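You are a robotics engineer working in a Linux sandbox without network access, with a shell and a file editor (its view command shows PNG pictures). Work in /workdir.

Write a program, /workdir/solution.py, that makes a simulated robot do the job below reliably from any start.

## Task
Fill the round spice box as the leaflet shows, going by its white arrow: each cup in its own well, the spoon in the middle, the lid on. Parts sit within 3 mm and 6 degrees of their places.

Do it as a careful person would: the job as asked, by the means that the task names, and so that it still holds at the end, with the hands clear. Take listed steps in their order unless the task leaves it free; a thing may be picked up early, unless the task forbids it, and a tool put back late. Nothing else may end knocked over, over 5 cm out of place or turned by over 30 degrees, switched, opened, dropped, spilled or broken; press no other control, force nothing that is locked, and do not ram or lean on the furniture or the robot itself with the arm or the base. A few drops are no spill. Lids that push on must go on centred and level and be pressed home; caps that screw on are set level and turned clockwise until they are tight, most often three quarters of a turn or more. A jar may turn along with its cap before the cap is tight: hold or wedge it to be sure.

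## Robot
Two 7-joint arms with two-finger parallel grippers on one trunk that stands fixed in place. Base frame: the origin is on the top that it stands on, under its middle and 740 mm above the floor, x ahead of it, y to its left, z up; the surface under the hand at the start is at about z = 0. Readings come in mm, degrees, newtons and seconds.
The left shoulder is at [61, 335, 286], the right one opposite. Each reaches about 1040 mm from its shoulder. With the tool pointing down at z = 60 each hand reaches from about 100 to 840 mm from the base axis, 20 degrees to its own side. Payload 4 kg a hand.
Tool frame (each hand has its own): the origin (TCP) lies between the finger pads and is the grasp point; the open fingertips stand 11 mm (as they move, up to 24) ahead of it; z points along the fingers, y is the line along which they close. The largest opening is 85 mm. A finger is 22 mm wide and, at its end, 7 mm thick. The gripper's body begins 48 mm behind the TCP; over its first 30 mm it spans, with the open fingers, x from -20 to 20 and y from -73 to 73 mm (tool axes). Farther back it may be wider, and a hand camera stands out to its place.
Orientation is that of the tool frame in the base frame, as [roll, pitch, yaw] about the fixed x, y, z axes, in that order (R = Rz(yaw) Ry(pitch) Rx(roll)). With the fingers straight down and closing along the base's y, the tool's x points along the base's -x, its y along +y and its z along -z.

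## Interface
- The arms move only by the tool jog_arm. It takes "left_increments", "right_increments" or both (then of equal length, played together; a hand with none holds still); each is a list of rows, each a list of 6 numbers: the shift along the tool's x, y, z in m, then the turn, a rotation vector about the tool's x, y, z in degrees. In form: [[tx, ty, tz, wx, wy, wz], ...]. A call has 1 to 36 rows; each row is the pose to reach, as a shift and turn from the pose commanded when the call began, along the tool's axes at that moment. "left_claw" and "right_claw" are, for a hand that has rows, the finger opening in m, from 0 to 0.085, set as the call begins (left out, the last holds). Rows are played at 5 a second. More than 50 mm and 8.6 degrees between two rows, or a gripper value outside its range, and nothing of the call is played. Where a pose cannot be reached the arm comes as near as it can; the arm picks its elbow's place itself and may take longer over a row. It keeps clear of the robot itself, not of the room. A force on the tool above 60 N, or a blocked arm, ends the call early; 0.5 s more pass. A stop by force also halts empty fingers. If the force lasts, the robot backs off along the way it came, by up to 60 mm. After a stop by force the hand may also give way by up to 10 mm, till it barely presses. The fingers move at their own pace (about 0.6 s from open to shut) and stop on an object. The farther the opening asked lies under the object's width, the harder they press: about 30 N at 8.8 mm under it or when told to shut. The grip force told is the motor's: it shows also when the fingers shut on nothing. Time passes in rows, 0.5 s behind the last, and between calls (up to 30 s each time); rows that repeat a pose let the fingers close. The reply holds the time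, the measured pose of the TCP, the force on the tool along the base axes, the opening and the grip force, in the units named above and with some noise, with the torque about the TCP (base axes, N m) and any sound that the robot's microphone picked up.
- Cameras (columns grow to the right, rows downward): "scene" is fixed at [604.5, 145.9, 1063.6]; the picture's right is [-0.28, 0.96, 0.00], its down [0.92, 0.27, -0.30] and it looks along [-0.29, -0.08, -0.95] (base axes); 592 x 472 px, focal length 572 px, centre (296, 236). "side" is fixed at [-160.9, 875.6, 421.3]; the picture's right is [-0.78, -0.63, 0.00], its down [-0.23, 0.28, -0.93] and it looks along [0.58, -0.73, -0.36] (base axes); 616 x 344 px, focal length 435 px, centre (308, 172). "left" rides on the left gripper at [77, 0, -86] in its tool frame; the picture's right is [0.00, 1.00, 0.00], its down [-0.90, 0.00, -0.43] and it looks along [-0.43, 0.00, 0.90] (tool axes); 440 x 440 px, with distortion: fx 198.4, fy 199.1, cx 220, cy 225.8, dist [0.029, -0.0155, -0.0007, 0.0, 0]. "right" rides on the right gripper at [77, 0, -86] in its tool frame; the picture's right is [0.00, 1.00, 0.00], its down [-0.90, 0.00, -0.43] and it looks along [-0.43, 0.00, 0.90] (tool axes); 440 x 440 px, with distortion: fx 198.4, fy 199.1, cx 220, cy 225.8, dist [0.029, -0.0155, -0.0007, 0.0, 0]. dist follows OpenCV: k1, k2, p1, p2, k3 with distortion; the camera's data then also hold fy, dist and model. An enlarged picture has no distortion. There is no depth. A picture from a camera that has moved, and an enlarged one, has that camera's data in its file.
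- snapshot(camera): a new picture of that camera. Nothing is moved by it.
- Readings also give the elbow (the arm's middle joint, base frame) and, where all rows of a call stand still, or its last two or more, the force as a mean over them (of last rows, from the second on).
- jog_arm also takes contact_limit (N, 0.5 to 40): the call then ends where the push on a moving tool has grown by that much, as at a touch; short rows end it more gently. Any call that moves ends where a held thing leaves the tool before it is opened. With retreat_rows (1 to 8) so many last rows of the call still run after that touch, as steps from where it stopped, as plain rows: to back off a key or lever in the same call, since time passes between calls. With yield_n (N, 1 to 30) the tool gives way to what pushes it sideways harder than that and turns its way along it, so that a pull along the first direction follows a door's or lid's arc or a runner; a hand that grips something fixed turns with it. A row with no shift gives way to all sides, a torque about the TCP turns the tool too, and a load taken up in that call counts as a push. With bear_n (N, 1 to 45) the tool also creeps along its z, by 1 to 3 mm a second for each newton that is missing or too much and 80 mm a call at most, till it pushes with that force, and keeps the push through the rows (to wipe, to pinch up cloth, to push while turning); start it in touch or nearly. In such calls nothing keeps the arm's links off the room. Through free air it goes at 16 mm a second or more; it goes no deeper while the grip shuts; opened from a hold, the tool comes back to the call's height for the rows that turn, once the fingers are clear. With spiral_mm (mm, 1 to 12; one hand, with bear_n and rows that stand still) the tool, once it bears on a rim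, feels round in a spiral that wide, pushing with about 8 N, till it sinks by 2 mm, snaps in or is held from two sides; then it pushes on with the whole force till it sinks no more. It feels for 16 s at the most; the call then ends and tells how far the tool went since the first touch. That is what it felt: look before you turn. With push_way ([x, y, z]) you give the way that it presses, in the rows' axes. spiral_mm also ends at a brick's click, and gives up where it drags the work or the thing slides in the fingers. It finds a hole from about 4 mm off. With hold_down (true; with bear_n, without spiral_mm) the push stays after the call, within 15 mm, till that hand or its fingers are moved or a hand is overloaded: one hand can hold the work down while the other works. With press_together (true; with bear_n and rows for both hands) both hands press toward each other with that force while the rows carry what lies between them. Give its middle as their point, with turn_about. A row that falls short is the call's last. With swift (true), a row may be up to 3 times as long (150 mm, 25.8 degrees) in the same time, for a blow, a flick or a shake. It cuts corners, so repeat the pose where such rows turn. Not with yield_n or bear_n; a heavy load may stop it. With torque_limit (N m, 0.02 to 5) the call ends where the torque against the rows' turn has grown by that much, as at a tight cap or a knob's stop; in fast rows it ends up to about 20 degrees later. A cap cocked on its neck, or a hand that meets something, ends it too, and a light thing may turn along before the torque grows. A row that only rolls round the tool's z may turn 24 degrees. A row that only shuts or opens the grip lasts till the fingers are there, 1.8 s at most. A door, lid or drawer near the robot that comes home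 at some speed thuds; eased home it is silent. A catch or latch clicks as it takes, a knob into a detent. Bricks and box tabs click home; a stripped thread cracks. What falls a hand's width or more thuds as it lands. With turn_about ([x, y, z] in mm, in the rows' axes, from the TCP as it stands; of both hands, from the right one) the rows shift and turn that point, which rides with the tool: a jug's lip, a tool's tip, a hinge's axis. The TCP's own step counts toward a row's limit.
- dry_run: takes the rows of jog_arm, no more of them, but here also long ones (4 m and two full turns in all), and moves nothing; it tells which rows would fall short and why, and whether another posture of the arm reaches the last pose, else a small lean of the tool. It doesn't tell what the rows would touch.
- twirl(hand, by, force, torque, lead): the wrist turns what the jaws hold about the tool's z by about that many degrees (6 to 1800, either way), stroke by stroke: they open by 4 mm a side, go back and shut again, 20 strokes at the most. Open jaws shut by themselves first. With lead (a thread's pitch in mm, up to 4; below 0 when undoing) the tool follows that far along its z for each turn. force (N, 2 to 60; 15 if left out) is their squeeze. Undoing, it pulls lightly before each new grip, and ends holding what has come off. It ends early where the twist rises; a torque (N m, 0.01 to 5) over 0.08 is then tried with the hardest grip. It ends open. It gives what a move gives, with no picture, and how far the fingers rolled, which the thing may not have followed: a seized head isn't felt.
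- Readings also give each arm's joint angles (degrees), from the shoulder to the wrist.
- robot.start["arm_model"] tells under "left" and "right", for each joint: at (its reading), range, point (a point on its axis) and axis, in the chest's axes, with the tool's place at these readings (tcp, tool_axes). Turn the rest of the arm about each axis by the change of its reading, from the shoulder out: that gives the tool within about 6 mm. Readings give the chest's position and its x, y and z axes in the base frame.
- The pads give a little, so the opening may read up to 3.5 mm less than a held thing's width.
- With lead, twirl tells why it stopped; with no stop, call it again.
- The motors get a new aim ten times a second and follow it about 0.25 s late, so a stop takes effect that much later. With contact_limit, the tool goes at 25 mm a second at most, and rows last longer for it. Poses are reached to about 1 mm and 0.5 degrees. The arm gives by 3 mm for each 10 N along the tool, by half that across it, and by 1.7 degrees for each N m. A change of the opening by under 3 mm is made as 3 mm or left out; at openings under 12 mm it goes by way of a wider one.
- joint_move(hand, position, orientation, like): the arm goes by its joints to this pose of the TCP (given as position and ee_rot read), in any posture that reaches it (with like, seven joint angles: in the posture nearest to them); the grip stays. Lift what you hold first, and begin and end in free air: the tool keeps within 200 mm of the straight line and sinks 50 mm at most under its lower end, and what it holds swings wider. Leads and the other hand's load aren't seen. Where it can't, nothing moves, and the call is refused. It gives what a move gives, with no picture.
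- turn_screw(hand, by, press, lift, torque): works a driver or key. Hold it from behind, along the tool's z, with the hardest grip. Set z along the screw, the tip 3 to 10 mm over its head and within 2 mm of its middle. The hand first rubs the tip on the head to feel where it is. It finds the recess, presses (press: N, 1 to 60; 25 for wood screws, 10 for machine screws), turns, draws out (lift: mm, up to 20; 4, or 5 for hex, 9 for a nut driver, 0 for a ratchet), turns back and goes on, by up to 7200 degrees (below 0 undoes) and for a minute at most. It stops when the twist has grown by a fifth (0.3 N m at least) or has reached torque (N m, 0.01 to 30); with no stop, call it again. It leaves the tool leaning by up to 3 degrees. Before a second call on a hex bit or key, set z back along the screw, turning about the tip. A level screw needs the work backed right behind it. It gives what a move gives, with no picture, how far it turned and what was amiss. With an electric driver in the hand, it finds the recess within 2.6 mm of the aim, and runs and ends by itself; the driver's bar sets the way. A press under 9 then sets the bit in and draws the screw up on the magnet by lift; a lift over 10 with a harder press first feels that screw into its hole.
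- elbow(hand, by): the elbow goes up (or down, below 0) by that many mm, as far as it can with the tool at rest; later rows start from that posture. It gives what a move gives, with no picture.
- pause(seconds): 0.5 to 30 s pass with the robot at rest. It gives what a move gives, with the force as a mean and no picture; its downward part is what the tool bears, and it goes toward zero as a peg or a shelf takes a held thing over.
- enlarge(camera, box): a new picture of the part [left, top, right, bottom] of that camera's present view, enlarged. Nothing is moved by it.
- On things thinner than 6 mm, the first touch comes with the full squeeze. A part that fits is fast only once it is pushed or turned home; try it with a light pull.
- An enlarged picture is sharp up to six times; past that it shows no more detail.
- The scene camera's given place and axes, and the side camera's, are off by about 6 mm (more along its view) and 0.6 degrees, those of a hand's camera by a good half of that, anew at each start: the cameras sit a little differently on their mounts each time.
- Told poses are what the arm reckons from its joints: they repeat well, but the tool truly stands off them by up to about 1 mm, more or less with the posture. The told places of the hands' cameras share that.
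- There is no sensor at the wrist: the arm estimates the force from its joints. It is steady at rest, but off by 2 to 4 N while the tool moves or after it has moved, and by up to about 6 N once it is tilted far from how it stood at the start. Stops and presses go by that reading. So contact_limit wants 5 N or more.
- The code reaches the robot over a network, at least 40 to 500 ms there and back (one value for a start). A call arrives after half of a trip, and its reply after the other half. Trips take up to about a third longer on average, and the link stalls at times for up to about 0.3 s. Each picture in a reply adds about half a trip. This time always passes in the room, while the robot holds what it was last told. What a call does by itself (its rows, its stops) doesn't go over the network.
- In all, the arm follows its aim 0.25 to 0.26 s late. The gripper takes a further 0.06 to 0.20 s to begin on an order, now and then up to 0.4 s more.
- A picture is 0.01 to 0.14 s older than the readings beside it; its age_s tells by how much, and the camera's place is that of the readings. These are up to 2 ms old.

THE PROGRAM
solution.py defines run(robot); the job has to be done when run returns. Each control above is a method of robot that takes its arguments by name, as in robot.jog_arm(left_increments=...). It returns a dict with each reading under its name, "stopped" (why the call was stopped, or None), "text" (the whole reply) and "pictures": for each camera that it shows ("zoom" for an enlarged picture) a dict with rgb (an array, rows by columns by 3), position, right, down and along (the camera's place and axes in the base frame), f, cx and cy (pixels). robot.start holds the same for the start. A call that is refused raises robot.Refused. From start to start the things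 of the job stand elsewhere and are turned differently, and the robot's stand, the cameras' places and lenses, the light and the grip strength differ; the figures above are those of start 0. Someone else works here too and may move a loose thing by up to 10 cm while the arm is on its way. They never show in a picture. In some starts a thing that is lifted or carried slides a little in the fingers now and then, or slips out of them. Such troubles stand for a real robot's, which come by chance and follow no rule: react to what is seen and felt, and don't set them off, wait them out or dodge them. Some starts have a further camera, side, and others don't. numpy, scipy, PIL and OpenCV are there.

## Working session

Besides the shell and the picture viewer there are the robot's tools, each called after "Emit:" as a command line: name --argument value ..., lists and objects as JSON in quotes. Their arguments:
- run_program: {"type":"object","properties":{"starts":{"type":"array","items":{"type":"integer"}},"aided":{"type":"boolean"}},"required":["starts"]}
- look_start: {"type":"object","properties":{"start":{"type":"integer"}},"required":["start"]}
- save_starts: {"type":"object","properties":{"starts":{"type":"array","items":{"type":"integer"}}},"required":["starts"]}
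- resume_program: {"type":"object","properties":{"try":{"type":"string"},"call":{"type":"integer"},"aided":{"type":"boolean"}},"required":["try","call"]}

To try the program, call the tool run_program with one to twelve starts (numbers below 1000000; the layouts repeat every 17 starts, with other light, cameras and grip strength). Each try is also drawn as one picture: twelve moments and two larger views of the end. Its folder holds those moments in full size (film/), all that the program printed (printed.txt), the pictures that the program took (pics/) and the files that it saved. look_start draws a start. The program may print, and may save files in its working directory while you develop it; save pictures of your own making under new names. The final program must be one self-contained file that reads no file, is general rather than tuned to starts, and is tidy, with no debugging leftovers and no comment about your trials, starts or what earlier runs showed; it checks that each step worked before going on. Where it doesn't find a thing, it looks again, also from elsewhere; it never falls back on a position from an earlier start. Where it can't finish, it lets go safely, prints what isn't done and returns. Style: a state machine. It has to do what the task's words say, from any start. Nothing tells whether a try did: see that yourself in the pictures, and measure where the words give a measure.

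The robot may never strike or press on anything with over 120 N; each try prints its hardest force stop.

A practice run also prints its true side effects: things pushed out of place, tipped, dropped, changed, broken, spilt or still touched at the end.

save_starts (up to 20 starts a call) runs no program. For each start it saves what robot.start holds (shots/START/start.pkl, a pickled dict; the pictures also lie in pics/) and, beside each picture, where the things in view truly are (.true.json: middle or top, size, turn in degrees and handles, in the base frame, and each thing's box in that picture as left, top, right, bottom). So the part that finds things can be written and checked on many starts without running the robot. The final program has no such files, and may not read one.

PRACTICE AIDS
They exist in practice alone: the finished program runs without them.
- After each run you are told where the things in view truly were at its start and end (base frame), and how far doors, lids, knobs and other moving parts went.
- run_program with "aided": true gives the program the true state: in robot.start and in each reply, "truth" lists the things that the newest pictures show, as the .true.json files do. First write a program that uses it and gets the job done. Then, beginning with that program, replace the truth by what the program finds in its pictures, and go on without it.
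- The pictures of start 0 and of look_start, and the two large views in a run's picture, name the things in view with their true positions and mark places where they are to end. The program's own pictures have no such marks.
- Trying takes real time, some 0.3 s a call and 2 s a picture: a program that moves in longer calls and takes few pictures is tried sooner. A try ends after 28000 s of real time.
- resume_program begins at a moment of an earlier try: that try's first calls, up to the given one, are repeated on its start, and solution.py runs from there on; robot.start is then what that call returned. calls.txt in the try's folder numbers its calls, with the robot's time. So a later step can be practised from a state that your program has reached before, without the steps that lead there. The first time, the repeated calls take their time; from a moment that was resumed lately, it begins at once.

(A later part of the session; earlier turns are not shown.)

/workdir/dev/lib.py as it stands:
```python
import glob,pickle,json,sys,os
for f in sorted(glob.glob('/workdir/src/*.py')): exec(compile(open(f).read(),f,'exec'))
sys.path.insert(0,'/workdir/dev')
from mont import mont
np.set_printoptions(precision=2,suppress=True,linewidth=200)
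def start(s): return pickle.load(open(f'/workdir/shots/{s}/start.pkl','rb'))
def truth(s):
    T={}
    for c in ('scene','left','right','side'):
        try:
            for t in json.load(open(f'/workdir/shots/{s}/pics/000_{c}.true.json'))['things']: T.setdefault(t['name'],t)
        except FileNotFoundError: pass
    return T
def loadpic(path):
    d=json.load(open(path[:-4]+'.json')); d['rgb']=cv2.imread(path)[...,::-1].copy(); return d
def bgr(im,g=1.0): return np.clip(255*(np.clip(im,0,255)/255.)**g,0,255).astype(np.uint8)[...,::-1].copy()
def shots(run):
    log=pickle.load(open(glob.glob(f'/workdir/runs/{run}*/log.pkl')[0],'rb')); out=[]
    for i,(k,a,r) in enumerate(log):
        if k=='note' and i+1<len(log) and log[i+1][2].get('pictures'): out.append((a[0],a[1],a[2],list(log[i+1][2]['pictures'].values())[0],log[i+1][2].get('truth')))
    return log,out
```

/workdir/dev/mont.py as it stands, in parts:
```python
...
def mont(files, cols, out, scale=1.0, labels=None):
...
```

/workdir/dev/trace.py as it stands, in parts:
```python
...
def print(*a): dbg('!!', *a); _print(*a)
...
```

Emit:
run_program --starts '[150,151,152,153,154,155,156,157,158,159,160,161]'

```text
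start 150: the program ran to its end; ended at 583 s after 286 calls; force stops 0; side effects: none; picture: runs/044_start150/film.png
truly, at the start (base frame, mm): spice box middle [383.0, -155.0, 10.0], turned -88.0 degrees; turmeric cup middle [306.0, 40.0, 20.0], turned -90.0 degrees; clove cup middle [470.0, 204.0, 20.0], turned -90.0 degrees; rose petal cup middle [168.0, 263.0, 16.0], turned -67.0 degrees; cardamom cup middle [407.0, 202.0, 20.0], turned -84.0 degrees; chilli cup middle [449.0, 128.0, 20.0], turned 24.0 degrees; rock sugar cup middle [85.0, 231.0, 16.0], turned 44.0 degrees; cinnamon cup middle [388.0, 40.0, 20.0], turned -90.0 degrees; dried peel cup middle [470.0, 40.0, 20.0], turned -90.0 degrees; spice spoon middle [388.0, 122.0, 18.0], turned -90.0 degrees; clear lid middle [371.0, -410.0, 31.0], turned -92.0 degrees; spice box leaflet middle [620.0, -148.0, 133.0], turned -90.0 degrees; cup tray middle [388.0, 122.0, 7.0], turned -90.0 degrees; napkin middle [315.0, 343.0, 20.0], its own corners [[324.0, 357.0, 1.0], [218.0, 287.0, 3.0], [215.0, 383.0, 8.0], [319.0, 318.0, 54.0]], 19% lying open
truly, at the end (base frame, mm): spice box middle [383.0, -155.0, 10.0], turned -88.0 degrees; turmeric cup middle [416.0, -227.0, 24.0], turned -180.0 degrees; clove cup middle [457.0, -183.0, 24.0], turned -106.0 degrees; rose petal cup middle [454.0, -123.0, 24.0], turned -39.0 degrees; cardamom cup middle [411.0, -82.0, 24.0], turned -95.0 degrees; chilli cup middle [350.0, -84.0, 24.0], turned 78.0 degrees; rock sugar cup middle [311.0, -128.0, 24.0], turned -174.0 degrees; cinnamon cup middle [313.0, -188.0, 24.0], turned -90.0 degrees; dried peel cup middle [356.0, -228.0, 24.0], turned 3.0 degrees; spice spoon middle [384.0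, -155.0, 22.0], turned -88.0 degrees; clear lid middle [384.0, -156.0, 43.0], turned -45.0 degrees; napkin middle [315.0, 343.0, 20.0], its own corners [[324.0, 357.0, 1.0], [218.0, 287.0, 3.0], [215.0, 383.0, 8.0], [319.0, 318.0, 54.0]], 19% lying open; cup tray middle [388.0, 122.0, 7.0], turned -90.0 degrees
cardamom: stopped in row 9 (left hand): the held thing left the tool; the commanded pose is now the measured one
clove: stopped in row 5 (left hand): the held thing left the tool; the commanded pose is now the measured one
dried peel: stopped in row 13 (right hand): the held thing left the tool; the commanded pose is now the measured one
The box is filled and its lid is on.

start 151: the program ran to its end; ended at 497 s after 249 calls; force stops 0; side effects: none; picture: runs/044_start151/film.png
truly, at the start (base frame, mm): spice box middle [355.0, -65.0, 10.0], turned -93.0 degrees; turmeric cup middle [212.0, 98.0, 16.0], turned -99.0 degrees; clove cup middle [474.0, 317.0, 20.0], turned 13.0 degrees; rose petal cup middle [302.0, 292.0, 20.0], turned -160.0 degrees; cardamom cup middle [388.0, 304.0, 20.0], turned -90.0 degrees; chilli cup middle [441.0, 240.0, 20.0], turned -89.0 degrees; rock sugar cup middle [176.0, 271.0, 16.0], turned 146.0 degrees; cinnamon cup middle [388.0, 140.0, 20.0], turned -90.0 degrees; dried peel cup middle [470.0, 140.0, 20.0], turned -90.0 degrees; spice spoon middle [388.0, 222.0, 18.0], turned -90.0 degrees; clear lid middle [388.0, -318.0, 31.0], turned -90.0 degrees; cup tray middle [388.0, 222.0, 7.0], turned -90.0 degrees; napkin middle [315.0, 443.0, 20.0], its own corners [[324.0, 457.0, 1.0], [218.0, 387.0, 3.0], [215.0, 483.0, 8.0], [319.0, 418.0, 54.0]], 19% lying open; spice box leaflet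 middle [620.0, -48.0, 133.0], turned -90.0 degrees
truly, at the end (base frame, mm): spice box middle [355.0, -65.0, 10.0], turned -93.0 degrees; turmeric cup middle [381.0, -138.0, 24.0], turned -99.0 degrees; clove cup middle [426.0, -98.0, 24.0], turned 8.0 degrees; rose petal cup middle [429.0, -39.0, 24.0], turned -169.0 degrees; cardamom cup middle [388.0, 6.0, 24.0], turned -126.0 degrees; chilli cup middle [329.0, 9.0, 24.0], turned -89.0 degrees; rock sugar cup middle [285.0, -32.0, 24.0], turned 104.0 degrees; cinnamon cup middle [282.0, -92.0, 24.0], turned 174.0 degrees; dried peel cup middle [322.0, -135.0, 24.0], turned -122.0 degrees; spice spoon middle [355.0, -65.0, 22.0], turned -93.0 degrees; clear lid middle [355.0, -64.0, 43.0], turned -44.0 degrees; napkin middle [315.0, 443.0, 20.0], its own corners [[324.0, 457.0, 1.0], [218.0, 387.0, 3.0], [215.0, 483.0, 8.0], [319.0, 418.0, 54.0]], 19% lying open; cup tray middle [388.0, 222.0, 7.0], turned -90.0 degrees
rose petal: stopped in row 8 (left hand): the held thing left the tool; the commanded pose is now the measured one
The box is filled and its lid is on.

start 152: the program ran to its end; ended at 517 s after 244 calls; force stops 0; side effects: none; picture: runs/044_start152/film.png
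truly, at the start (base frame, mm): spice box middle [351.0, -74.0, 10.0], turned -91.0 degrees; turmeric cup middle [306.0, 140.0, 20.0], turned -90.0 degrees; clove cup middle [470.0, 304.0, 20.0], turned -90.0 degrees; rose petal cup middle [179.0, 395.0, 16.0], turned 9.0 degrees; cardamom cup middle [348.0, 310.0, 20.0], turned -117.0 degrees; chilli cup middle [466.0, 233.0, 20.0], turned -171.0 degrees; rock sugar cup middle [306.0, 222.0, 20.0], turned -90.0 degrees; cinnamon cup middle [388.0, 140.0, 20.0], turned -90.0 degrees; dried peel cup middle [470.0, 140.0, 20.0], turned -90.0 degrees; spice spoon middle [388.0, 222.0, 18.0], turned -90.0 degrees; clear lid middle [388.0, -318.0, 31.0], turned -90.0 degrees; cup tray middle [388.0, 222.0, 7.0], turned -90.0 degrees; spice box leaflet middle [620.0, -48.0, 133.0], turned -90.0 degrees; napkin middle [315.0, 443.0, 20.0], its own corners [[324.0, 457.0, 1.0], [218.0, 387.0, 3.0], [215.0, 483.0, 8.0], [319.0, 418.0, 54.0]], 19% lying open
truly, at the end (base frame, mm): spice box middle [351.0, -74.0, 10.0], turned -91.0 degrees; turmeric cup middle [380.0, -147.0, 24.0], turned -102.0 degrees; clove cup middle [423.0, -105.0, 24.0], turned -125.0 degrees; rose petal cup middle [423.0, -45.0, 24.0], turned -85.0 degrees; cardamom cup middle [382.0, -3.0, 24.0], turned -152.0 degrees; chilli cup middle [322.0, -2.0, 24.0], turned 104.0 degrees; rock sugar cup middle [279.0, -44.0, 24.0], turned -98.0 degrees; cinnamon cup middle [278.0, -103.0, 24.0], turned -175.0 degrees; dried peel cup middle [320.0, -146.0, 24.0], turned -131.0 degrees; spice spoon middle [351.0, -74.0, 22.0], turned -91.0 degrees; clear lid middle [351.0, -74.0, 43.0], turned -41.0 degrees; napkin middle [315.0, 443.0, 20.0], its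 own corners [[324.0, 457.0, 1.0], [218.0, 387.0, 3.0], [215.0, 483.0, 8.0], [319.0, 418.0, 54.0]], 19% lying open; cup tray middle [388.0, 222.0, 7.0], turned -90.0 degrees
The box is filled and its lid is on.

start 153: the program ran to its end; ended at 545 s after 270 calls; force stops 0; side effects: none; picture: runs/044_start153/film.png
truly, at the start (base frame, mm): spice box middle [373.0, 42.0, 10.0], turned -86.0 degrees; turmeric cup middle [195.0, 197.0, 16.0], turned 13.0 degrees; clove cup middle [485.0, 387.0, 20.0], turned 96.0 degrees; rose petal cup middle [142.0, 451.0, 16.0], turned 94.0 degrees; cardamom cup middle [388.0, 404.0, 20.0], turned -90.0 degrees; chilli cup middle [470.0, 322.0, 20.0], turned -90.0 degrees; rock sugar cup middle [306.0, 360.0, 20.0], turned -74.0 degrees; cinnamon cup middle [388.0, 240.0, 20.0], turned -90.0 degrees; dried peel cup middle [478.0, 256.0, 20.0], turned -104.0 degrees; spice spoon middle [388.0, 322.0, 18.0], turned -90.0 degrees; clear lid middle [388.0, -218.0, 31.0], turned -90.0 degrees; spice box leaflet middle [631.0, 76.0, 133.0], turned -89.0 degrees; cup tray middle [388.0, 322.0, 7.0], turned -90.0 degrees; napkin middle [315.0, 543.0, 20.0], its own corners [[324.0, 557.0, 1.0], [218.0, 487.0, 3.0], [215.0, 583.0, 8.0], [319.0, 518.0, 54.0]], 19% lying open
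truly, at the end (base frame, mm): spice box middle [373.0, 42.0, 10.0], turned -86.0 degrees; turmeric cup middle [408.0, -27.0, 24.0], turned 63.0 degrees; clove cup middle [447.0, 17.0, 24.0], turned 77.0 degrees; rose petal cup middle [443.0, 76.0, 24.0], turned -7.0 degrees; cardamom cup middle [398.0, 116.0, 24.0], turned -138.0 degrees; chilli cup middle [338.0, 112.0, 24.0], turned -106.0 degrees; rock sugar cup middle [299.0, 66.0, 24.0], turned -144.0 degrees; cinnamon cup middle [304.0, 7.0, 24.0], turned -175.0 degrees; dried peel cup middle [349.0, -32.0, 24.0], turned -157.0 degrees; spice spoon middle [373.0, 42.0, 22.0], turned -86.0 degrees; clear lid middle [373.0, 41.0, 43.0], turned -57.0 degrees; napkin middle [315.0, 543.0, 20.0], its own corners [[324.0, 557.0, 1.0], [218.0, 487.0, 3.0], [215.0, 583.0, 8.0], [319.0, 518.0, 54.0]], 19% lying open; cup tray middle [388.0, 322.0, 7.0], turned -90.0 degrees
turmeric: stopped in row 11 (left hand): the held thing left the tool; the commanded pose is now the measured one
The box is filled and its lid is on.

start 154: the program ran to its end; ended at 634 s after 279 calls; force stops 0; side effects: none; picture: runs/044_start154/film.png
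truly, at the start (base frame, mm): spice box middle [365.0, 45.0, 10.0], turned -90.0 degrees; turmeric cup middle [306.0, 240.0, 20.0], turned -90.0 degrees; clove cup middle [470.0, 404.0, 20.0], turned -90.0 degrees; rose petal cup middle [207.0, 388.0, 16.0], turned -82.0 degrees; cardamom cup middle [388.0, 404.0, 20.0], turned -90.0 degrees; chilli cup middle [470.0, 322.0, 20.0], turned -90.0 degrees; rock sugar cup middle [333.0, 336.0, 20.0], turned 75.0 degrees; cinnamon cup middle [388.0, 240.0, 20.0], turned -90.0 degrees; dried peel cup middle [470.0, 240.0, 20.0], turned -90.0 degrees; spice spoon middle [388.0, 322.0, 18.0], turned -90.0 degrees; clear lid middle [376.0, -209.0, 31.0], turned -93.0 degrees; spice box leaflet middle [620.0, 52.0, 133.0], turned -90.0 degrees; napkin middle [315.0, 543.0, 20.0], its own corners [[324.0, 557.0, 1.0], [218.0, 487.0, 3.0], [215.0, 583.0, 8.0], [319.0, 518.0, 54.0]], 19% lying open; cup tray middle [388.0, 322.0, 7.0], turned -90.0 degrees
truly, at the end (base frame, mm): spice box middle [365.0, 45.0, 10.0], turned -90.0 degrees; turmeric cup middle [396.0, -27.0, 24.0], turned -62.0 degrees; clove cup middle [437.0, 15.0, 24.0], turned -103.0 degrees; rose petal cup middle [437.0, 75.0, 24.0], turned -105.0 degrees; cardamom cup middle [395.0, 117.0, 24.0], turned -136.0 degrees; chilli cup middle [335.0, 116.0, 24.0], turned -109.0 degrees; rock sugar cup middle [293.0, 73.0, 24.0], turned -8.0 degrees; cinnamon cup middle [294.0, 14.0, 24.0], turned -174.0 degrees; dried peel cup middle [336.0, -28.0, 24.0], turned -130.0 degrees; spice spoon middle [365.0, 45.0, 22.0], turned -89.0 degrees; clear lid middle [365.0, 45.0, 43.0], turned -65.0 degrees; napkin middle [315.0, 543.0, 20.0], its own corners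 [[324.0, 557.0, 1.0], [218.0, 487.0, 3.0], [215.0, 583.0, 8.0], [319.0, 518.0, 54.0]], 19% lying open; cup tray middle [388.0, 322.0, 7.0], turned -90.0 degrees
clove: stopped in row 8 (left hand): the held thing left the tool; the commanded pose is now the measured one
lid: stopped in row 5 (right hand): the held thing left the tool; the commanded pose is now the measured one
The box is filled and its lid is on.

start 155: the program ran to its end; ended at 488 s after 248 calls; force stops 0; side effects: none; picture: runs/044_start155/film.png
truly, at the start (base frame, mm): spice box middle [348.0, -49.0, 10.0], turned -96.0 degrees; turmeric cup middle [116.0, 227.0, 16.0], turned 167.0 degrees; clove cup middle [470.0, 304.0, 20.0], turned -90.0 degrees; rose petal cup middle [196.0, 335.0, 16.0], turned -81.0 degrees; cardamom cup middle [399.0, 319.0, 20.0], turned 128.0 degrees; chilli cup middle [470.0, 222.0, 20.0], turned -90.0 degrees; rock sugar cup middle [306.0, 222.0, 20.0], turned -90.0 degrees; cinnamon cup middle [388.0, 140.0, 20.0], turned -90.0 degrees; dried peel cup middle [459.0, 149.0, 20.0], turned 2.0 degrees; spice spoon middle [388.0, 222.0, 18.0], turned -90.0 degrees; clear lid middle [378.0, -313.0, 31.0], turned -95.0 degrees; spice box leaflet middle [625.0, -67.0, 133.0], turned -89.0 degrees; napkin middle [315.0, 443.0, 20.0], its own corners [[324.0, 457.0, 1.0], [218.0, 387.0, 3.0], [215.0, 483.0, 8.0], [319.0, 418.0, 54.0]], 19% lying open; cup tray middle [388.0, 222.0, 7.0], turned -90.0 degrees
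truly, at the end (base frame, mm): spice box middle [348.0, -49.0, 10.0], turned -96.0 degrees; turmeric cup middle [370.0, -124.0, 24.0], turned -97.0 degrees; clove cup middle [417.0, -87.0, 24.0], turned -98.0 degrees; rose petal cup middle [423.0, -27.0, 24.0], turned 3.0 degrees; cardamom cup middle [386.0, 19.0, 24.0], turned 84.0 degrees; chilli cup middle [326.0, 26.0, 24.0], turned -88.0 degrees; rock sugar cup middle [280.0, -11.0, 24.0], turned -134.0 degrees; cinnamon cup middle [273.0, -70.0, 24.0], turned -92.0 degrees; dried peel cup middle [311.0, -117.0, 24.0], turned -38.0 degrees; spice spoon middle [349.0, -49.0, 22.0], turned -96.0 degrees; clear lid middle [348.0, -49.0, 43.0], turned -48.0 degrees; napkin middle [315.0, 443.0, 20.0], its own corners [[324.0, 457.0, 1.0], [218.0, 387.0, 3.0], [215.0, 483.0, 8.0], [319.0, 418.0, 54.0]], 19% lying open; cup tray middle [388.0, 222.0, 7.0], turned -90.0 degrees
The box is filled and its lid is on.

start 156: the program ran to its end; ended at 524 s after 244 calls; force stops 0; side effects: none; picture: runs/044_start156/film.png
truly, at the start (base frame, mm): spice box middle [356.0, -60.0, 10.0], turned -90.0 degrees; turmeric cup middle [294.0, 140.0, 20.0], turned -113.0 degrees; clove cup middle [470.0, 304.0, 20.0], turned -90.0 degrees; rose petal cup middle [171.0, 363.0, 16.0], turned 0.0 degrees; cardamom cup middle [356.0, 310.0, 20.0], turned 162.0 degrees; chilli cup middle [442.0, 238.0, 20.0], turned 76.0 degrees; rock sugar cup middle [306.0, 222.0, 20.0], turned -90.0 degrees; cinnamon cup middle [388.0, 140.0, 20.0], turned -90.0 degrees; dried peel cup middle [470.0, 140.0, 20.0], turned -90.0 degrees; spice spoon middle [388.0, 222.0, 18.0], turned -90.0 degrees; clear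 lid middle [390.0, -309.0, 31.0], turned -92.0 degrees; spice box leaflet middle [634.0, -24.0, 133.0], turned -90.0 degrees; cup tray middle [388.0, 222.0, 7.0], turned -90.0 degrees; napkin middle [315.0, 443.0, 20.0], its own corners [[324.0, 457.0, 1.0], [218.0, 387.0, 3.0], [215.0, 483.0, 8.0], [319.0, 418.0, 54.0]], 19% lying open
truly, at the end (base frame, mm): spice box middle [356.0, -60.0, 10.0], turned -90.0 degrees; turmeric cup middle [386.0, -131.0, 24.0], turned -125.0 degrees; clove cup middle [428.0, -89.0, 24.0], turned -96.0 degrees; rose petal cup middle [428.0, -29.0, 24.0], turned -1.0 degrees; cardamom cup middle [385.0, 13.0, 24.0], turned 124.0 degrees; chilli cup middle [325.0, 12.0, 24.0], turned 80.0 degrees; rock sugar cup middle [284.0, -31.0, 24.0], turned -142.0 degrees; cinnamon cup middle [284.0, -90.0, 24.0], turned -174.0 degrees; dried peel cup middle [326.0, -131.0, 24.0], turned -130.0 degrees; spice spoon middle [355.0, -60.0, 22.0], turned -89.0 degrees; clear lid middle [355.0, -59.0, 43.0], turned -44.0 degrees; napkin middle [315.0, 443.0, 20.0], its own corners [[324.0, 457.0, 1.0], [218.0, 387.0, 3.0], [215.0, 483.0, 8.0], [319.0, 418.0, 54.0]], 19% lying open; cup tray middle [388.0, 222.0, 7.0], turned -90.0 degrees
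The box is filled and its lid is on.

start 157: the program ran to its end; ended at 566 s after 233 calls; force stops 0; side effects: none; picture: runs/044_start157/film.png
truly, at the start (base frame, mm): spice box middle [371.0, -49.0, 10.0], turned -95.0 degrees; turmeric cup middle [138.0, 134.0, 16.0], turned -60.0 degrees; clove cup middle [470.0, 304.0, 20.0], turned -90.0 degrees; rose petal cup middle [164.0, 254.0, 16.0], turned -98.0 degrees; cardamom cup middle [405.0, 304.0, 20.0], turned -94.0 degrees; chilli cup middle [470.0, 222.0, 20.0], turned -90.0 degrees; rock sugar cup middle [312.0, 195.0, 20.0], turned -104.0 degrees; cinnamon cup middle [388.0, 140.0, 20.0], turned -90.0 degrees; dried peel cup middle [470.0, 140.0, 20.0], turned -90.0 degrees; spice spoon middle [388.0, 222.0, 18.0], turned -90.0 degrees; clear lid middle [371.0, -311.0, 31.0], turned -95.0 degrees; cup tray middle [388.0, 222.0, 7.0], turned -90.0 degrees; spice box leaflet middle [620.0, -48.0, 133.0], turned -90.0 degrees; napkin middle [315.0, 443.0, 20.0], its own corners [[324.0, 457.0, 1.0], [218.0, 387.0, 3.0], [215.0, 483.0, 8.0], [319.0, 418.0, 54.0]], 19% lying open
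truly, at the end (base frame, mm): spice box middle [372.0, -49.0, 10.0], turned -95.0 degrees; turmeric cup middle [396.0, -123.0, 24.0], turned 46.0 degrees; clove cup middle [441.0, -85.0, 24.0], turned -98.0 degrees; rose petal cup middle [446.0, -25.0, 24.0], turned -82.0 degrees; cardamom cup middle [408.0, 20.0, 24.0], turned -124.0 degrees; chilli cup middle [348.0, 25.0, 24.0], turned -88.0 degrees; rock sugar cup middle [302.0, -13.0, 24.0], turned -147.0 degrees; cinnamon cup middle [297.0, -72.0, 24.0], turned -92.0 degrees; dried peel cup middle [336.0, -119.0, 24.0], turned -130.0 degrees; spice spoon middle [372.0, -49.0, 22.0], turned -95.0 degrees; clear lid middle [371.0, -49.0, 43.0], turned -49.0 degrees; napkin middle [315.0, 443.0, 20.0], its own corners [[324.0, 457.0, 1.0], [218.0, 387.0, 3.0], [215.0, 483.0, 8.0], [319.0, 418.0, 54.0]], 19% lying open; cup tray middle [388.0, 222.0, 7.0], turned -90.0 degrees
The box is filled and its lid is on.

start 158: the program ran to its end; ended at 484 s after 254 calls; force stops 0; side effects: none; picture: runs/044_start158/film.png
truly, at the start (base frame, mm): spice box middle [377.0, -49.0, 10.0], turned -88.0 degrees; turmeric cup middle [170.0, 120.0, 16.0], turned -54.0 degrees; clove cup middle [470.0, 304.0, 20.0], turned -90.0 degrees; rose petal cup middle [177.0, 315.0, 16.0], turned 73.0 degrees; cardamom cup middle [388.0, 304.0, 20.0], turned -90.0 degrees; chilli cup middle [439.0, 230.0, 20.0], turned -90.0 degrees; rock sugar cup middle [306.0, 222.0, 20.0], turned -90.0 degrees; cinnamon cup middle [400.0, 132.0, 20.0], turned 148.0 degrees; dried peel cup middle [470.0, 140.0, 20.0], turned -90.0 degrees; spice spoon middle [388.0, 222.0, 18.0], turned -90.0 degrees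; clear lid middle [359.0, -317.0, 31.0], turned -87.0 degrees; napkin middle [315.0, 443.0, 20.0], its own corners [[324.0, 457.0, 1.0], [218.0, 387.0, 3.0], [215.0, 483.0, 8.0], [319.0, 418.0, 54.0]], 19% lying open; cup tray middle [388.0, 222.0, 7.0], turned -90.0 degrees; spice box leaflet middle [620.0, -48.0, 133.0], turned -90.0 degrees
truly, at the end (base frame, mm): spice box middle [376.0, -47.0, 10.0], turned -87.0 degrees; turmeric cup middle [410.0, -117.0, 24.0], turned 42.0 degrees; clove cup middle [449.0, -74.0, 24.0], turned -105.0 degrees; rose petal cup middle [446.0, -14.0, 24.0], turned -148.0 degrees; cardamom cup middle [401.0, 26.0, 24.0], turned -125.0 degrees; chilli cup middle [342.0, 23.0, 24.0], turned -76.0 degrees; rock sugar cup middle [302.0, -21.0, 24.0], turned -132.0 degrees; cinnamon cup middle [305.0, -80.0, 24.0], turned 148.0 degrees; dried peel cup middle [350.0, -121.0, 24.0], turned -110.0 degrees; spice spoon middle [376.0, -47.0, 22.0], turned -87.0 degrees; clear lid middle [375.0, -47.0, 43.0], turned -20.0 degrees; napkin middle [315.0, 443.0, 20.0], its own corners [[324.0, 457.0, 1.0], [218.0, 387.0, 3.0], [215.0, 483.0, 8.0], [319.0, 418.0, 54.0]], 19% lying open; cup tray middle [388.0, 222.0, 7.0], turned -90.0 degrees
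rose petal: it did not go all the way down
lid: it has been moved
The box is filled and its lid is on.

start 159: the program ran to its end; ended at 608 s after 266 calls; force stops 0; side effects: none; picture: runs/044_start159/film.png
truly, at the start (base frame, mm): spice box middle [374.0, -144.0, 10.0], turned -49.0 degrees; turmeric cup middle [-16.0, -101.0, 16.0], turned 115.0 degrees; clove cup middle [188.0, 194.0, 20.0], turned -45.0 degrees; rose petal cup middle [-106.0, 14.0, 16.0], turned -35.0 degrees; cardamom cup middle [130.0, 136.0, 20.0], turned -45.0 degrees; chilli cup middle [247.0, 148.0, 20.0], turned -28.0 degrees; rock sugar cup middle [130.0, 20.0, 20.0], turned -45.0 degrees; cinnamon cup middle [246.0, 20.0, 20.0], turned -45.0 degrees; dried peel cup middle [304.0, 78.0, 20.0], turned -45.0 degrees; spice spoon middle [188.0, 78.0, 18.0], turned -45.0 degrees; clear lid middle [570.0, -304.0, 31.0], turned -45.0 degrees; spice box leaflet middle [543.0, 51.0, 133.0], turned -45.0 degrees; cup tray middle [188.0, 78.0, 7.0], turned -45.0 degrees
truly, at the end (base frame, mm): spice box middle [374.0, -144.0, 10.0], turned -49.0 degrees; turmeric cup middle [444.0, -179.0, 24.0], turned 12.0 degrees; clove cup middle [448.0, -120.0, 24.0], turned -31.0 degrees; rose petal cup middle [409.0, -75.0, 24.0], turned -49.0 degrees; cardamom cup middle [350.0, -70.0, 24.0], turned 19.0 degrees; chilli cup middle [304.0, -110.0, 24.0], turned 32.0 degrees; rock sugar cup middle [299.0, -169.0, 24.0], turned -119.0 degrees; cinnamon cup middle [339.0, -214.0, 24.0], turned -49.0 degrees; dried peel cup middle [399.0, -218.0, 24.0], turned -87.0 degrees; spice spoon middle [374.0, -144.0, 22.0], turned -50.0 degrees; clear lid middle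 [374.0, -144.0, 43.0], turned -16.0 degrees; cup tray middle [188.0, 78.0, 7.0], turned -45.0 degrees; napkin middle [-20.0, 182.0, 20.0], its own corners [[-23.0, 199.0, 1.0], [-48.0, 74.0, 3.0], [-119.0, 140.0, 8.0], [1.0, 167.0, 54.0]], 19% lying open
The box is filled and its lid is on.

start 160: the program ran to its end; ended at 502 s after 251 calls; force stops 0; side effects: none; picture: runs/044_start160/film.png
truly, at the start (base frame, mm): spice box middle [374.0, -53.0, 10.0], turned -97.0 degrees; turmeric cup middle [306.0, 140.0, 20.0], turned -90.0 degrees; clove cup middle [470.0, 304.0, 20.0], turned -90.0 degrees; rose petal cup middle [177.0, 357.0, 16.0], turned -173.0 degrees; cardamom cup middle [388.0, 304.0, 20.0], turned -90.0 degrees; chilli cup middle [470.0, 222.0, 20.0], turned -90.0 degrees; rock sugar cup middle [298.0, 270.0, 20.0], turned -150.0 degrees; cinnamon cup middle [404.0, 125.0, 20.0], turned -11.0 degrees; dried peel cup middle [470.0, 140.0, 20.0], turned -90.0 degrees; spice spoon middle [388.0, 222.0, 18.0], turned -90.0 degrees; clear lid middle [386.0, -316.0, 31.0], turned -88.0 degrees; spice box leaflet middle [632.0, -29.0, 133.0], turned -90.0 degrees; napkin middle [315.0, 443.0, 20.0], its own corners [[324.0, 457.0, 1.0], [218.0, 387.0, 3.0], [215.0, 483.0, 8.0], [319.0, 418.0, 54.0]], 19% lying open; cup tray middle [388.0, 222.0, 7.0], turned -90.0 degrees
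truly, at the end (base frame, mm): spice box middle [374.0, -54.0, 10.0], turned -97.0 degrees; turmeric cup middle [395.0, -128.0, 24.0], turned -112.0 degrees; clove cup middle [442.0, -92.0, 24.0], turned -118.0 degrees; rose petal cup middle [448.0, -32.0, 24.0], turned -34.0 degrees; cardamom cup middle [412.0, 14.0, 24.0], turned -115.0 degrees; chilli cup middle [352.0, 22.0, 24.0], turned -138.0 degrees; rock sugar cup middle [306.0, -16.0, 24.0], turned 152.0 degrees; cinnamon cup middle [299.0, -75.0, 24.0], turned -11.0 degrees; dried peel cup middle [336.0, -122.0, 24.0], turned -130.0 degrees; spice spoon middle [374.0, -54.0, 22.0], turned -97.0 degrees; clear lid middle [373.0, -53.0, 43.0], turned -42.0 degrees; napkin middle [315.0, 443.0, 20.0], its own corners [[324.0, 457.0, 1.0], [218.0, 387.0, 3.0], [215.0, 483.0, 8.0], [319.0, 418.0, 54.0]], 19% lying open; cup tray middle [388.0, 222.0, 7.0], turned -90.0 degrees
cardamom: it has been moved
The box is filled and its lid is on.

start 161: the program ran to its end; ended at 1675 s after 658 calls; force stops 0; side effects: none; picture: runs/044_start161/film.png
truly, at the start (base frame, mm): spice box middle [356.0, -75.0, 10.0], turned -90.0 degrees; turmeric cup middle [153.0, 259.0, 16.0], turned -34.0 degrees; clove cup middle [465.0, 316.0, 20.0], turned -91.0 degrees; rose petal cup middle [301.0, 318.0, 20.0], turned -91.0 degrees; cardamom cup middle [383.0, 317.0, 20.0], turned -91.0 degrees; chilli cup middle [464.0, 234.0, 20.0], turned -91.0 degrees; rock sugar cup middle [300.0, 236.0, 20.0], turned -91.0 degrees; cinnamon cup middle [382.0, 139.0, 20.0], turned -144.0 degrees; dried peel cup middle [463.0, 152.0, 20.0], turned -91.0 degrees; spice spoon middle [382.0,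 235.0, 18.0], turned -91.0 degrees; clear lid middle [388.0, -318.0, 31.0], turned -90.0 degrees; cup tray middle [382.0, 235.0, 7.0], turned -91.0 degrees; spice box leaflet middle [631.0, -33.0, 133.0], turned -91.0 degrees; napkin middle [315.0, 443.0, 20.0], its own corners [[324.0, 457.0, 1.0], [218.0, 387.0, 3.0], [215.0, 483.0, 8.0], [319.0, 418.0, 54.0]], 19% lying open
truly, at the end (base frame, mm): spice box middle [356.0, -75.0, 10.0], turned -90.0 degrees; turmeric cup middle [386.0, -148.0, 24.0], turned 55.0 degrees; clove cup middle [428.0, -106.0, 24.0], turned -105.0 degrees; rose petal cup middle [429.0, -46.0, 24.0], turned -115.0 degrees; cardamom cup middle [386.0, -3.0, 24.0], turned -125.0 degrees; chilli cup middle [464.0, 234.0, 20.0], turned -91.0 degrees; rock sugar cup middle [284.0, 29.0, 26.0], turned 108.0 degrees; cinnamon cup middle [285.0, -105.0, 24.0], turned -162.0 degrees; dried peel cup middle [327.0, -147.0, 24.0], turned -123.0 degrees; spice spoon middle [382.0, 235.0, 18.0], turned -91.0 degrees; clear lid middle [388.0, -318.0, 31.0], turned -90.0 degrees; napkin middle [315.0, 443.0, 20.0], its own corners [[324.0, 457.0, 1.0], [218.0, 387.0, 3.0], [215.0, 483.0, 8.0], [319.0, 418.0, 54.0]], 19% lying open; cup tray middle [382.0, 235.0, 7.0], turned -91.0 degrees
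clove: stopped in row 16 (left hand): the held thing left the tool; the commanded pose is now the measured one
rock sugar: stopped in row 10 (left hand): the held thing left the tool; the commanded pose is now the measured one
rock sugar: it is not where it was seen
rock sugar: it is not where it was seen
rock sugar: it is not where it was seen
rock sugar: it is not where it was seen
rock sugar: it is not where it was seen
rock sugar: it is not where it was seen
rock sugar: it is not where it was seen
rock sugar: it is not where it was seen
rock sugar: it is not where it was seen
rock sugar: it is not where it was seen
rock sugar: it is not where it was seen
rock sugar: it is not where it was seen
rock sugar: it is not where it was seen
rock sugar: it is not where it was seen
rock sugar: it is not where it was seen
rock sugar: it is not where it was seen
rock sugar: it is not where it was seen
rock sugar: it is not where it was seen
Not done: rock sugar, chilli, spoon, lid
```

View /workdir/runs/044_start161/film.png

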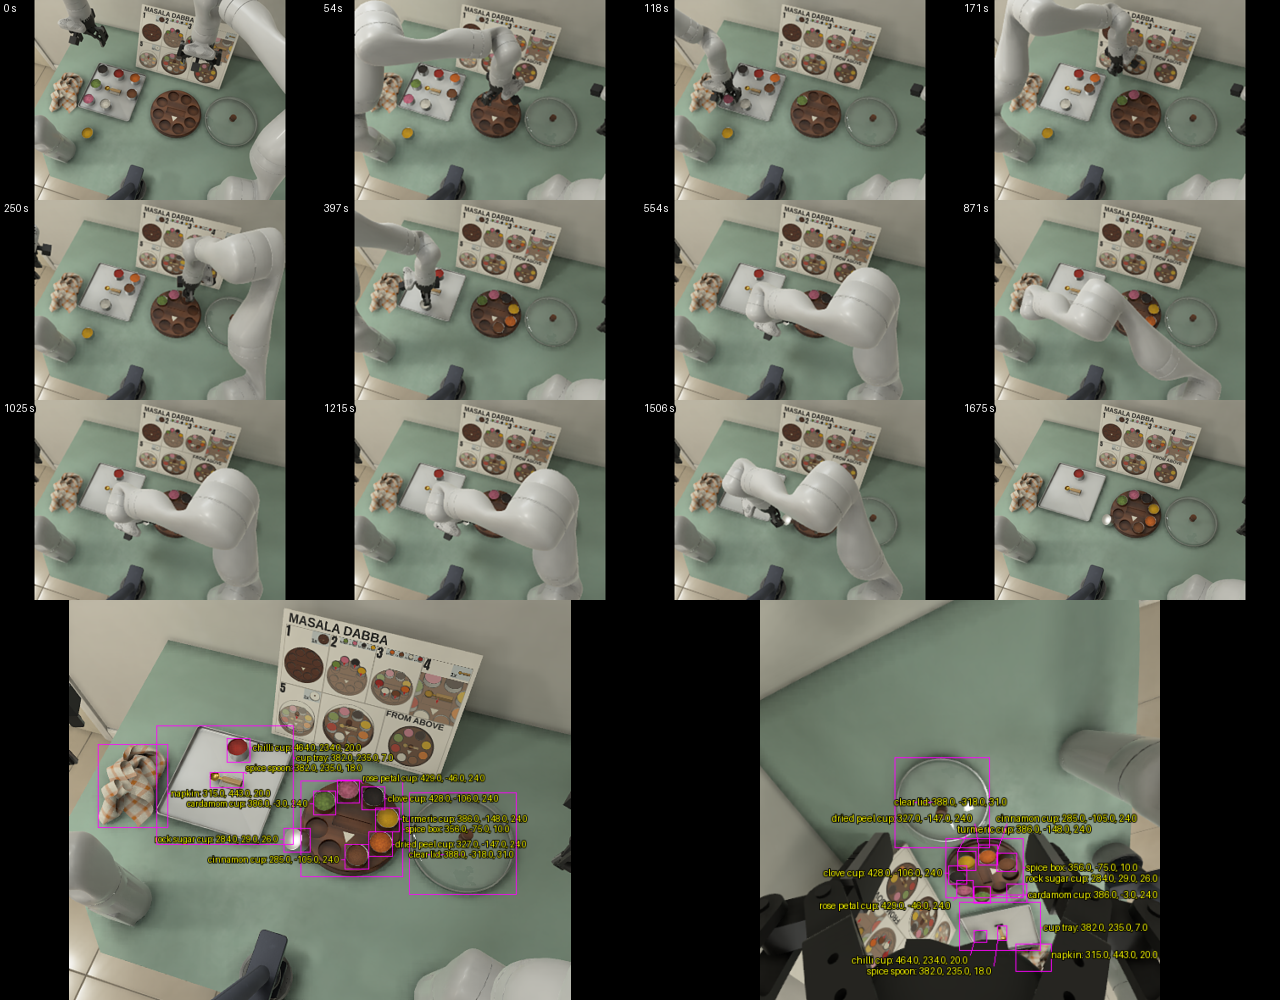

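```bash
cd /workdir; awk 'NR>=185 && NR<=330' runs/044_start161/calls.txt | awk '{printf "%s:%s ", $1, substr($4,1,4)} END{print ""}'; ls runs/044_start161/pics | grep png | awk -F_ '$1>=200 && $1<480' | tr '\n' ' '; cat dev/sh.py dev/mont.py; cat src/23_shapes.py
```

```text
185:jog_ 186:enla 187:jog_ 188:jog_ 189:enla 190:jog_ 191:jog_ 192:jog_ 193:dry_ 194:jog_ 195:jog_ 196:snap 197:join 198:join 199:join 200:join 201:jog_ 202:snap 203:join 204:join 205:join 206:jog_ 207:snap 208:enla 209:jog_ 210:enla 211:jog_ 212:jog_ 213:snap 214:join 215:join 216:join 217:jog_ 218:snap 219:enla 220:join 221:jog_ 222:snap 223:enla 224:join 225:jog_ 226:snap 227:enla 228:join 229:jog_ 230:snap 231:enla 232:join 233:jog_ 234:snap 235:enla 236:jog_ 237:enla 238:jog_ 239:jog_ 240:snap 241:join 242:jog_ 243:snap 244:enla 245:join 246:jog_ 247:snap 248:enla 249:join 250:jog_ 251:snap 252:enla 253:join 254:jog_ 255:snap 256:enla 257:join 258:jog_ 259:snap 260:enla 261:jog_ 262:enla 263:jog_ 264:jog_ 265:snap 266:join 267:jog_ 268:snap 269:enla 270:join 271:jog_ 272:snap 273:enla 274:join 275:jog_ 276:snap 277:enla 278:join 279:jog_ 280:snap 281:enla 282:join 283:jog_ 284:snap 285:enla 286:jog_ 287:enla 288:jog_ 289:jog_ 290:snap 291:join 292:jog_ 293:snap 294:enla 295:join 296:jog_ 297:snap 298:enla 299:join 300:jog_ 301:snap 302:enla 303:join 304:jog_ 305:snap 306:enla 307:join 308:jog_ 309:snap 310:enla 311:jog_ 312:enla 313:jog_ 314:jog_ 315:snap 316:join 317:jog_ 318:snap 319:enla 320:join 321:jog_ 322:snap 323:enla 324:join 325:jog_ 326:snap 327:enla 328:join 329:jog_ 330:snap 
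204_zoom.png 205_zoom.png 211_zoom.png 212_zoom.png 216_left.png 217_zoom.png 219_zoom.png 222_zoom.png 230_left.png 236_right.png 242_left.png 243_zoom.png 245_zoom.png 248_left.png 254_right.png 255_zoom.png 258_right.png 259_zoom.png 263_right.png 264_zoom.png 267_right.png 268_zoom.png 271_right.png 273_zoom.png 275_zoom.png 278_right.png 282_right.png 283_zoom.png 286_right.png 287_zoom.png 290_right.png 291_zoom.png 294_right.png 295_zoom.png 299_right.png 300_zoom.png 302_zoom.png 305_right.png 309_right.png 310_zoom.png 313_right.png 314_zoom.png 317_right.png 318_zoom.png 321_right.png 322_zoom.png 326_right.png 327_zoom.png 329_zoom.png 332_right.png 335_right.png 336_zoom.png 340_right.png 341_zoom.png 344_right.png 345_zoom.png 348_right.png 349_zoom.png 352_right.png 353_zoom.png 356_zoom.png 359_right.png 362_right.png 363_zoom.png 366_right.png 367_zoom.png 371_right.png 372_zoom.png 375_right.png 376_zoom.png 379_right.png 380_zoom.png 382_zoom.png 386_right.png 389_right.png 390_zoom.png 393_right.png 394_zoom.png 397_right.png 398_zoom.png 401_right.png 402_zoom.png 406_right.png 407_zoom.png 409_zoom.png 412_right.png 415_right.png 416_zoom.png 419_right.png 420_zoom.png 423_right.png 424_zoom.png 428_right.png 429_zoom.png 432_right.png 433_zoom.png 435_zoom.png 438_right.png 441_right.png 442_zoom.png 446_right.png 447_zoom.png 450_right.png 451_zoom.png 454_right.png 455_zoom.png 458_right.png 459_zoom.png 461_zoom.png 464_right.png 468_right.png 469_zoom.png 472_right.png 473_zoom.png 476_right.png 477_zoom.png exec(open('/workdir/dev/lib.py').read())
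def load(run): return pickle.load(open(glob.glob(f'/workdir/runs/{run}/log.pkl')[0],'rb'))
def pics(log,a=0,b=None):
    st=None
    for i,(k,ar,r) in enumerate(log):
        if k=='note': st=ar
        elif r.get('pictures') and k!='start' and i>=a and (b is None or i<=b): yield i,st,list(r['pictures'].values())[0],r.get('truth')
if __name__=='__main__':
    log=load(sys.argv[1]); P=list(pics(log,int(sys.argv[2]),int(sys.argv[3])))[:int(sys.argv[4]) if len(sys.argv)>4 else 8]
    mont([cv2.resize(bgr(p[2]['rgb']),(340,340),interpolation=cv2.INTER_AREA) for p in P],4,'pics/m.png',labels=[f'{p[0]} {p[1][0]} {p[1][1]}' for p in P])
import sys, cv2, numpy as np
def mont(files, cols, out, scale=1.0, labels=None):
    ims=[cv2.imread(f) if isinstance(f,str) else f for f in files]
    ims=[cv2.resize(i,None,fx=scale,fy=scale,interpolation=cv2.INTER_AREA if scale<1 else cv2.INTER_CUBIC) if scale!=1 else i for i in ims]
    h=max(i.shape[0] for i in ims); w=max(i.shape[1] for i in ims)
    rows=(len(ims)+cols-1)//cols
    M=np.zeros((rows*h,cols*w,3),np.uint8)
    for k,i in enumerate(ims):
        r,c=divmod(k,cols); M[r*h:r*h+i.shape[0],c*w:c*w+i.shape[1]]=i
        t=labels[k] if labels else (files[k][-32:] if isinstance(files[k],str) else str(k))
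        cv2.putText(M,str(t),(c*w+3,r*h+14),cv2.FONT_HERSHEY_SIMPLEX,0.45,(0,255,255),1)
    cv2.imwrite(out,M)
if __name__=='__main__':
    mont(sys.argv[4:],int(sys.argv[1]),sys.argv[3],float(sys.argv[2]))


# ---------------------------------------------------------------- the things' outlines, as functions of the eye's place

def box_shape(filled=()):
    """The outline of the box, with the rims of the cups in the wells that are filled."""
    fixed = [outline(*polygon(SLOT, 4, BOX_TOP), BRIGHTER), outline(*polygon(ARROW, 2, BOX_TOP), DARKER)]
    for well, angle in enumerate(WELL_ANGLES):
        centre = WELL_RING * heading(angle)
        if well in filled:
            fixed.append(outline(*circle(RIM_RADIUS, 16, WELL_FLOOR + CUP_HEIGHT, centre), BRIGHTER, LINE))
        else:
            fixed.append(outline(*circle(WELL_RADIUS, 30, WELL_LIP, centre), BRIGHTER))
    rings = [(BOX_RADIUS, 0.0), (BOX_RADIUS, LEDGE_TOP), (PLATEAU_RADIUS, BOX_TOP)]
    return lambda eye: np.concatenate(fixed + [outline(*silhouette(rings, 100, eye), OFF_WOOD)])


def cup_shape(eye):
    """Where the spice's colour, which the inner wall mirrors, ends at the rim."""
    return outline(*circle(INNER_RADIUS, 48, CUP_HEIGHT), (0, 0.4, 0.6))


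def white_cup_shape(eye):
    """The shaded border of the white spice, and the outer edge of the rim."""
    points, normals = circle(INNER_RADIUS, 48, SPICE_LEVEL)
    points[normals @ eye > INNER_RADIUS, 2] = CUP_HEIGHT
    return np.concatenate([outline(points, normals, BRIGHTER),
                           outline(*circle(CUP_RADIUS, 48, CUP_HEIGHT), (0.5, 0.5, 0.5), EITHER_STEP)])


def cup_edges(eye, count):
    """Points and tangents of a cup's two ends and two flanks, and which of them an eye, or each of many, sees."""
    eye, normals = eye[..., None, :], circle(1, count)[1]
    middle = bearing(eye)
    half = np.degrees(np.arccos(np.minimum(CUP_RADIUS / length(eye[..., :2]), 1)))
    heights = np.linspace(3, CUP_HEIGHT - 3, count // 3)[:, None] * UP
    pieces = [(CUP_RADIUS * normals + z * UP, np.cross(normals, UP), facing | ((eye * normals).sum(-1) > CUP_RADIUS))
              for z, facing in ((0.0, eye[..., 2] < 0), (CUP_HEIGHT, eye[..., 2] > CUP_HEIGHT))]
    outside = (half > 0) & np.ones(len(heights), bool)
    pieces += [(CUP_RADIUS * heading(middle + side * half) + heights, UP + 0 * heights, outside) for side in (-1, 1)]
    points, tangents, seen = zip(*pieces)
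    points = [np.broadcast_to(piece, each.shape + (3,)) for piece, each in zip(points, seen)]
    return np.concatenate(points, -2), np.concatenate(tangents), np.concatenate(seen, -1)


def bare_cup_shape(eye):
    """A cup from any side. Its steel may be lighter or darker than what lies behind it."""
    points, tangents, seen = cup_edges(eye, 36)
    normals = np.cross(tangents, points - eye)
    return outline(points, normals / length(normals)[:, None], (0.5, 0.5, 0.5), EITHER_STEP, tangents)[seen]


def spoon_shape(eye):
    points, normals = polygon([(-39.5, -6), (7.5, -6), (7.5, 6), (-39.5, 6)], 2, 11.0, inset=2)
    hidden_end = np.where(normals[:, 0] * eye[0] > 0, 9.0, -1.0) * np.abs(normals[:, 0])
    handle = outline(points - hidden_end[:, None] * UP, normals, OFF_YELLOW)
    bowl = outline(*circle(BOWL_RADIUS, 36, centre=BOWL), OFF_YELLOW)
    return np.concatenate([handle[(normals[:, 0] < 0.5) | (np.abs(points[:, 1]) > 3)], bowl[bowl[:, 3] > -0.5]])


def seated_spoon_shape(eye):
    """The spoon against its dark slot, whose lip may hide the end of the handle."""
    rows = spoon_shape(eye)
    rows[:, 6:9] = OFF_GOLD
    return rows[(rows[:, 0] > -39) | (eye[0] > 0)]


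def bowl_shape(rim, floor, radius):
    """The spoon with the rim and the floor of its bowl at these heights."""
    def shape(eye):
        rows = spoon_shape(eye)
        rows[rows[:, 0] > BOWL[0] - BOWL_RADIUS, 2] = rim
        inner = outline(*circle(radius, 36, centre=at_height(BOWL, floor)), (0.5, 0.5, 0.5), EITHER_STEP)
        return np.concatenate([rows, inner])
    return shape


def lid_shape(eye):
    """The bright band above the lid's lower edge, its shoulder, and the far side of its knob."""
    knob = outline(*circle(KNOB_RADIUS - 0.5, 40, LID_HEIGHT - 1.1), OFF_WOOD)
    return np.concatenate([outline(*circle(108.5, 60, 10.6), BRIGHTER), outline(*circle(111.9, 60, 10.7), DARKER),
                           outline(*circle(109.6, 60, 36.3), (-1.2, 2.4, -0.9)),
                           knob[knob[:, 3:6] @ heading(bearing(eye)) < 0.1]])


def shape_of(part):
    if part.toppled:
        return bare_cup_shape
    return {WHITE: white_cup_shape, "spoon": spoon_shape, "lid": lid_shape}.get(part.name, cup_shape)


def panel_shape(eye):
    return outline(*circle(PANEL_RADIUS, 60, centre=PANEL), BRIGHTER)


def sheet_shape(eye):
    half = SHEET_WIDTH / 2
    corners = [(-half, 0), (half, 0), (half, SHEET_HEIGHT), (-half, SHEET_HEIGHT)]
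    rows = outline(*polygon(corners, 8, 0.0, inset=6), (-1, 0, 0))
    return np.concatenate([rows[rows[:, 1] < 0.6 * SHEET_HEIGHT], panel_shape(eye)])
```

```bash
cd /workdir; export OMP_NUM_THREADS=1; P=runs/044_start161/pics; python - <<'E'
exec(open('/workdir/dev/lib.py').read())
P='runs/044_start161/pics/'
fs=['230_left','236_right','243_zoom','245_zoom','255_zoom','259_zoom','264_zoom','268_zoom','273_zoom','275_zoom','300_zoom','302_zoom']
mont([cv2.resize(cv2.imread(P+f+'.png'),(340,340),interpolation=cv2.INTER_AREA) for f in fs],4,'pics/m.png',labels=fs)
print(cv2.imread(P+'255_zoom.png').shape)
E
```

```text
(440, 440, 3)
```

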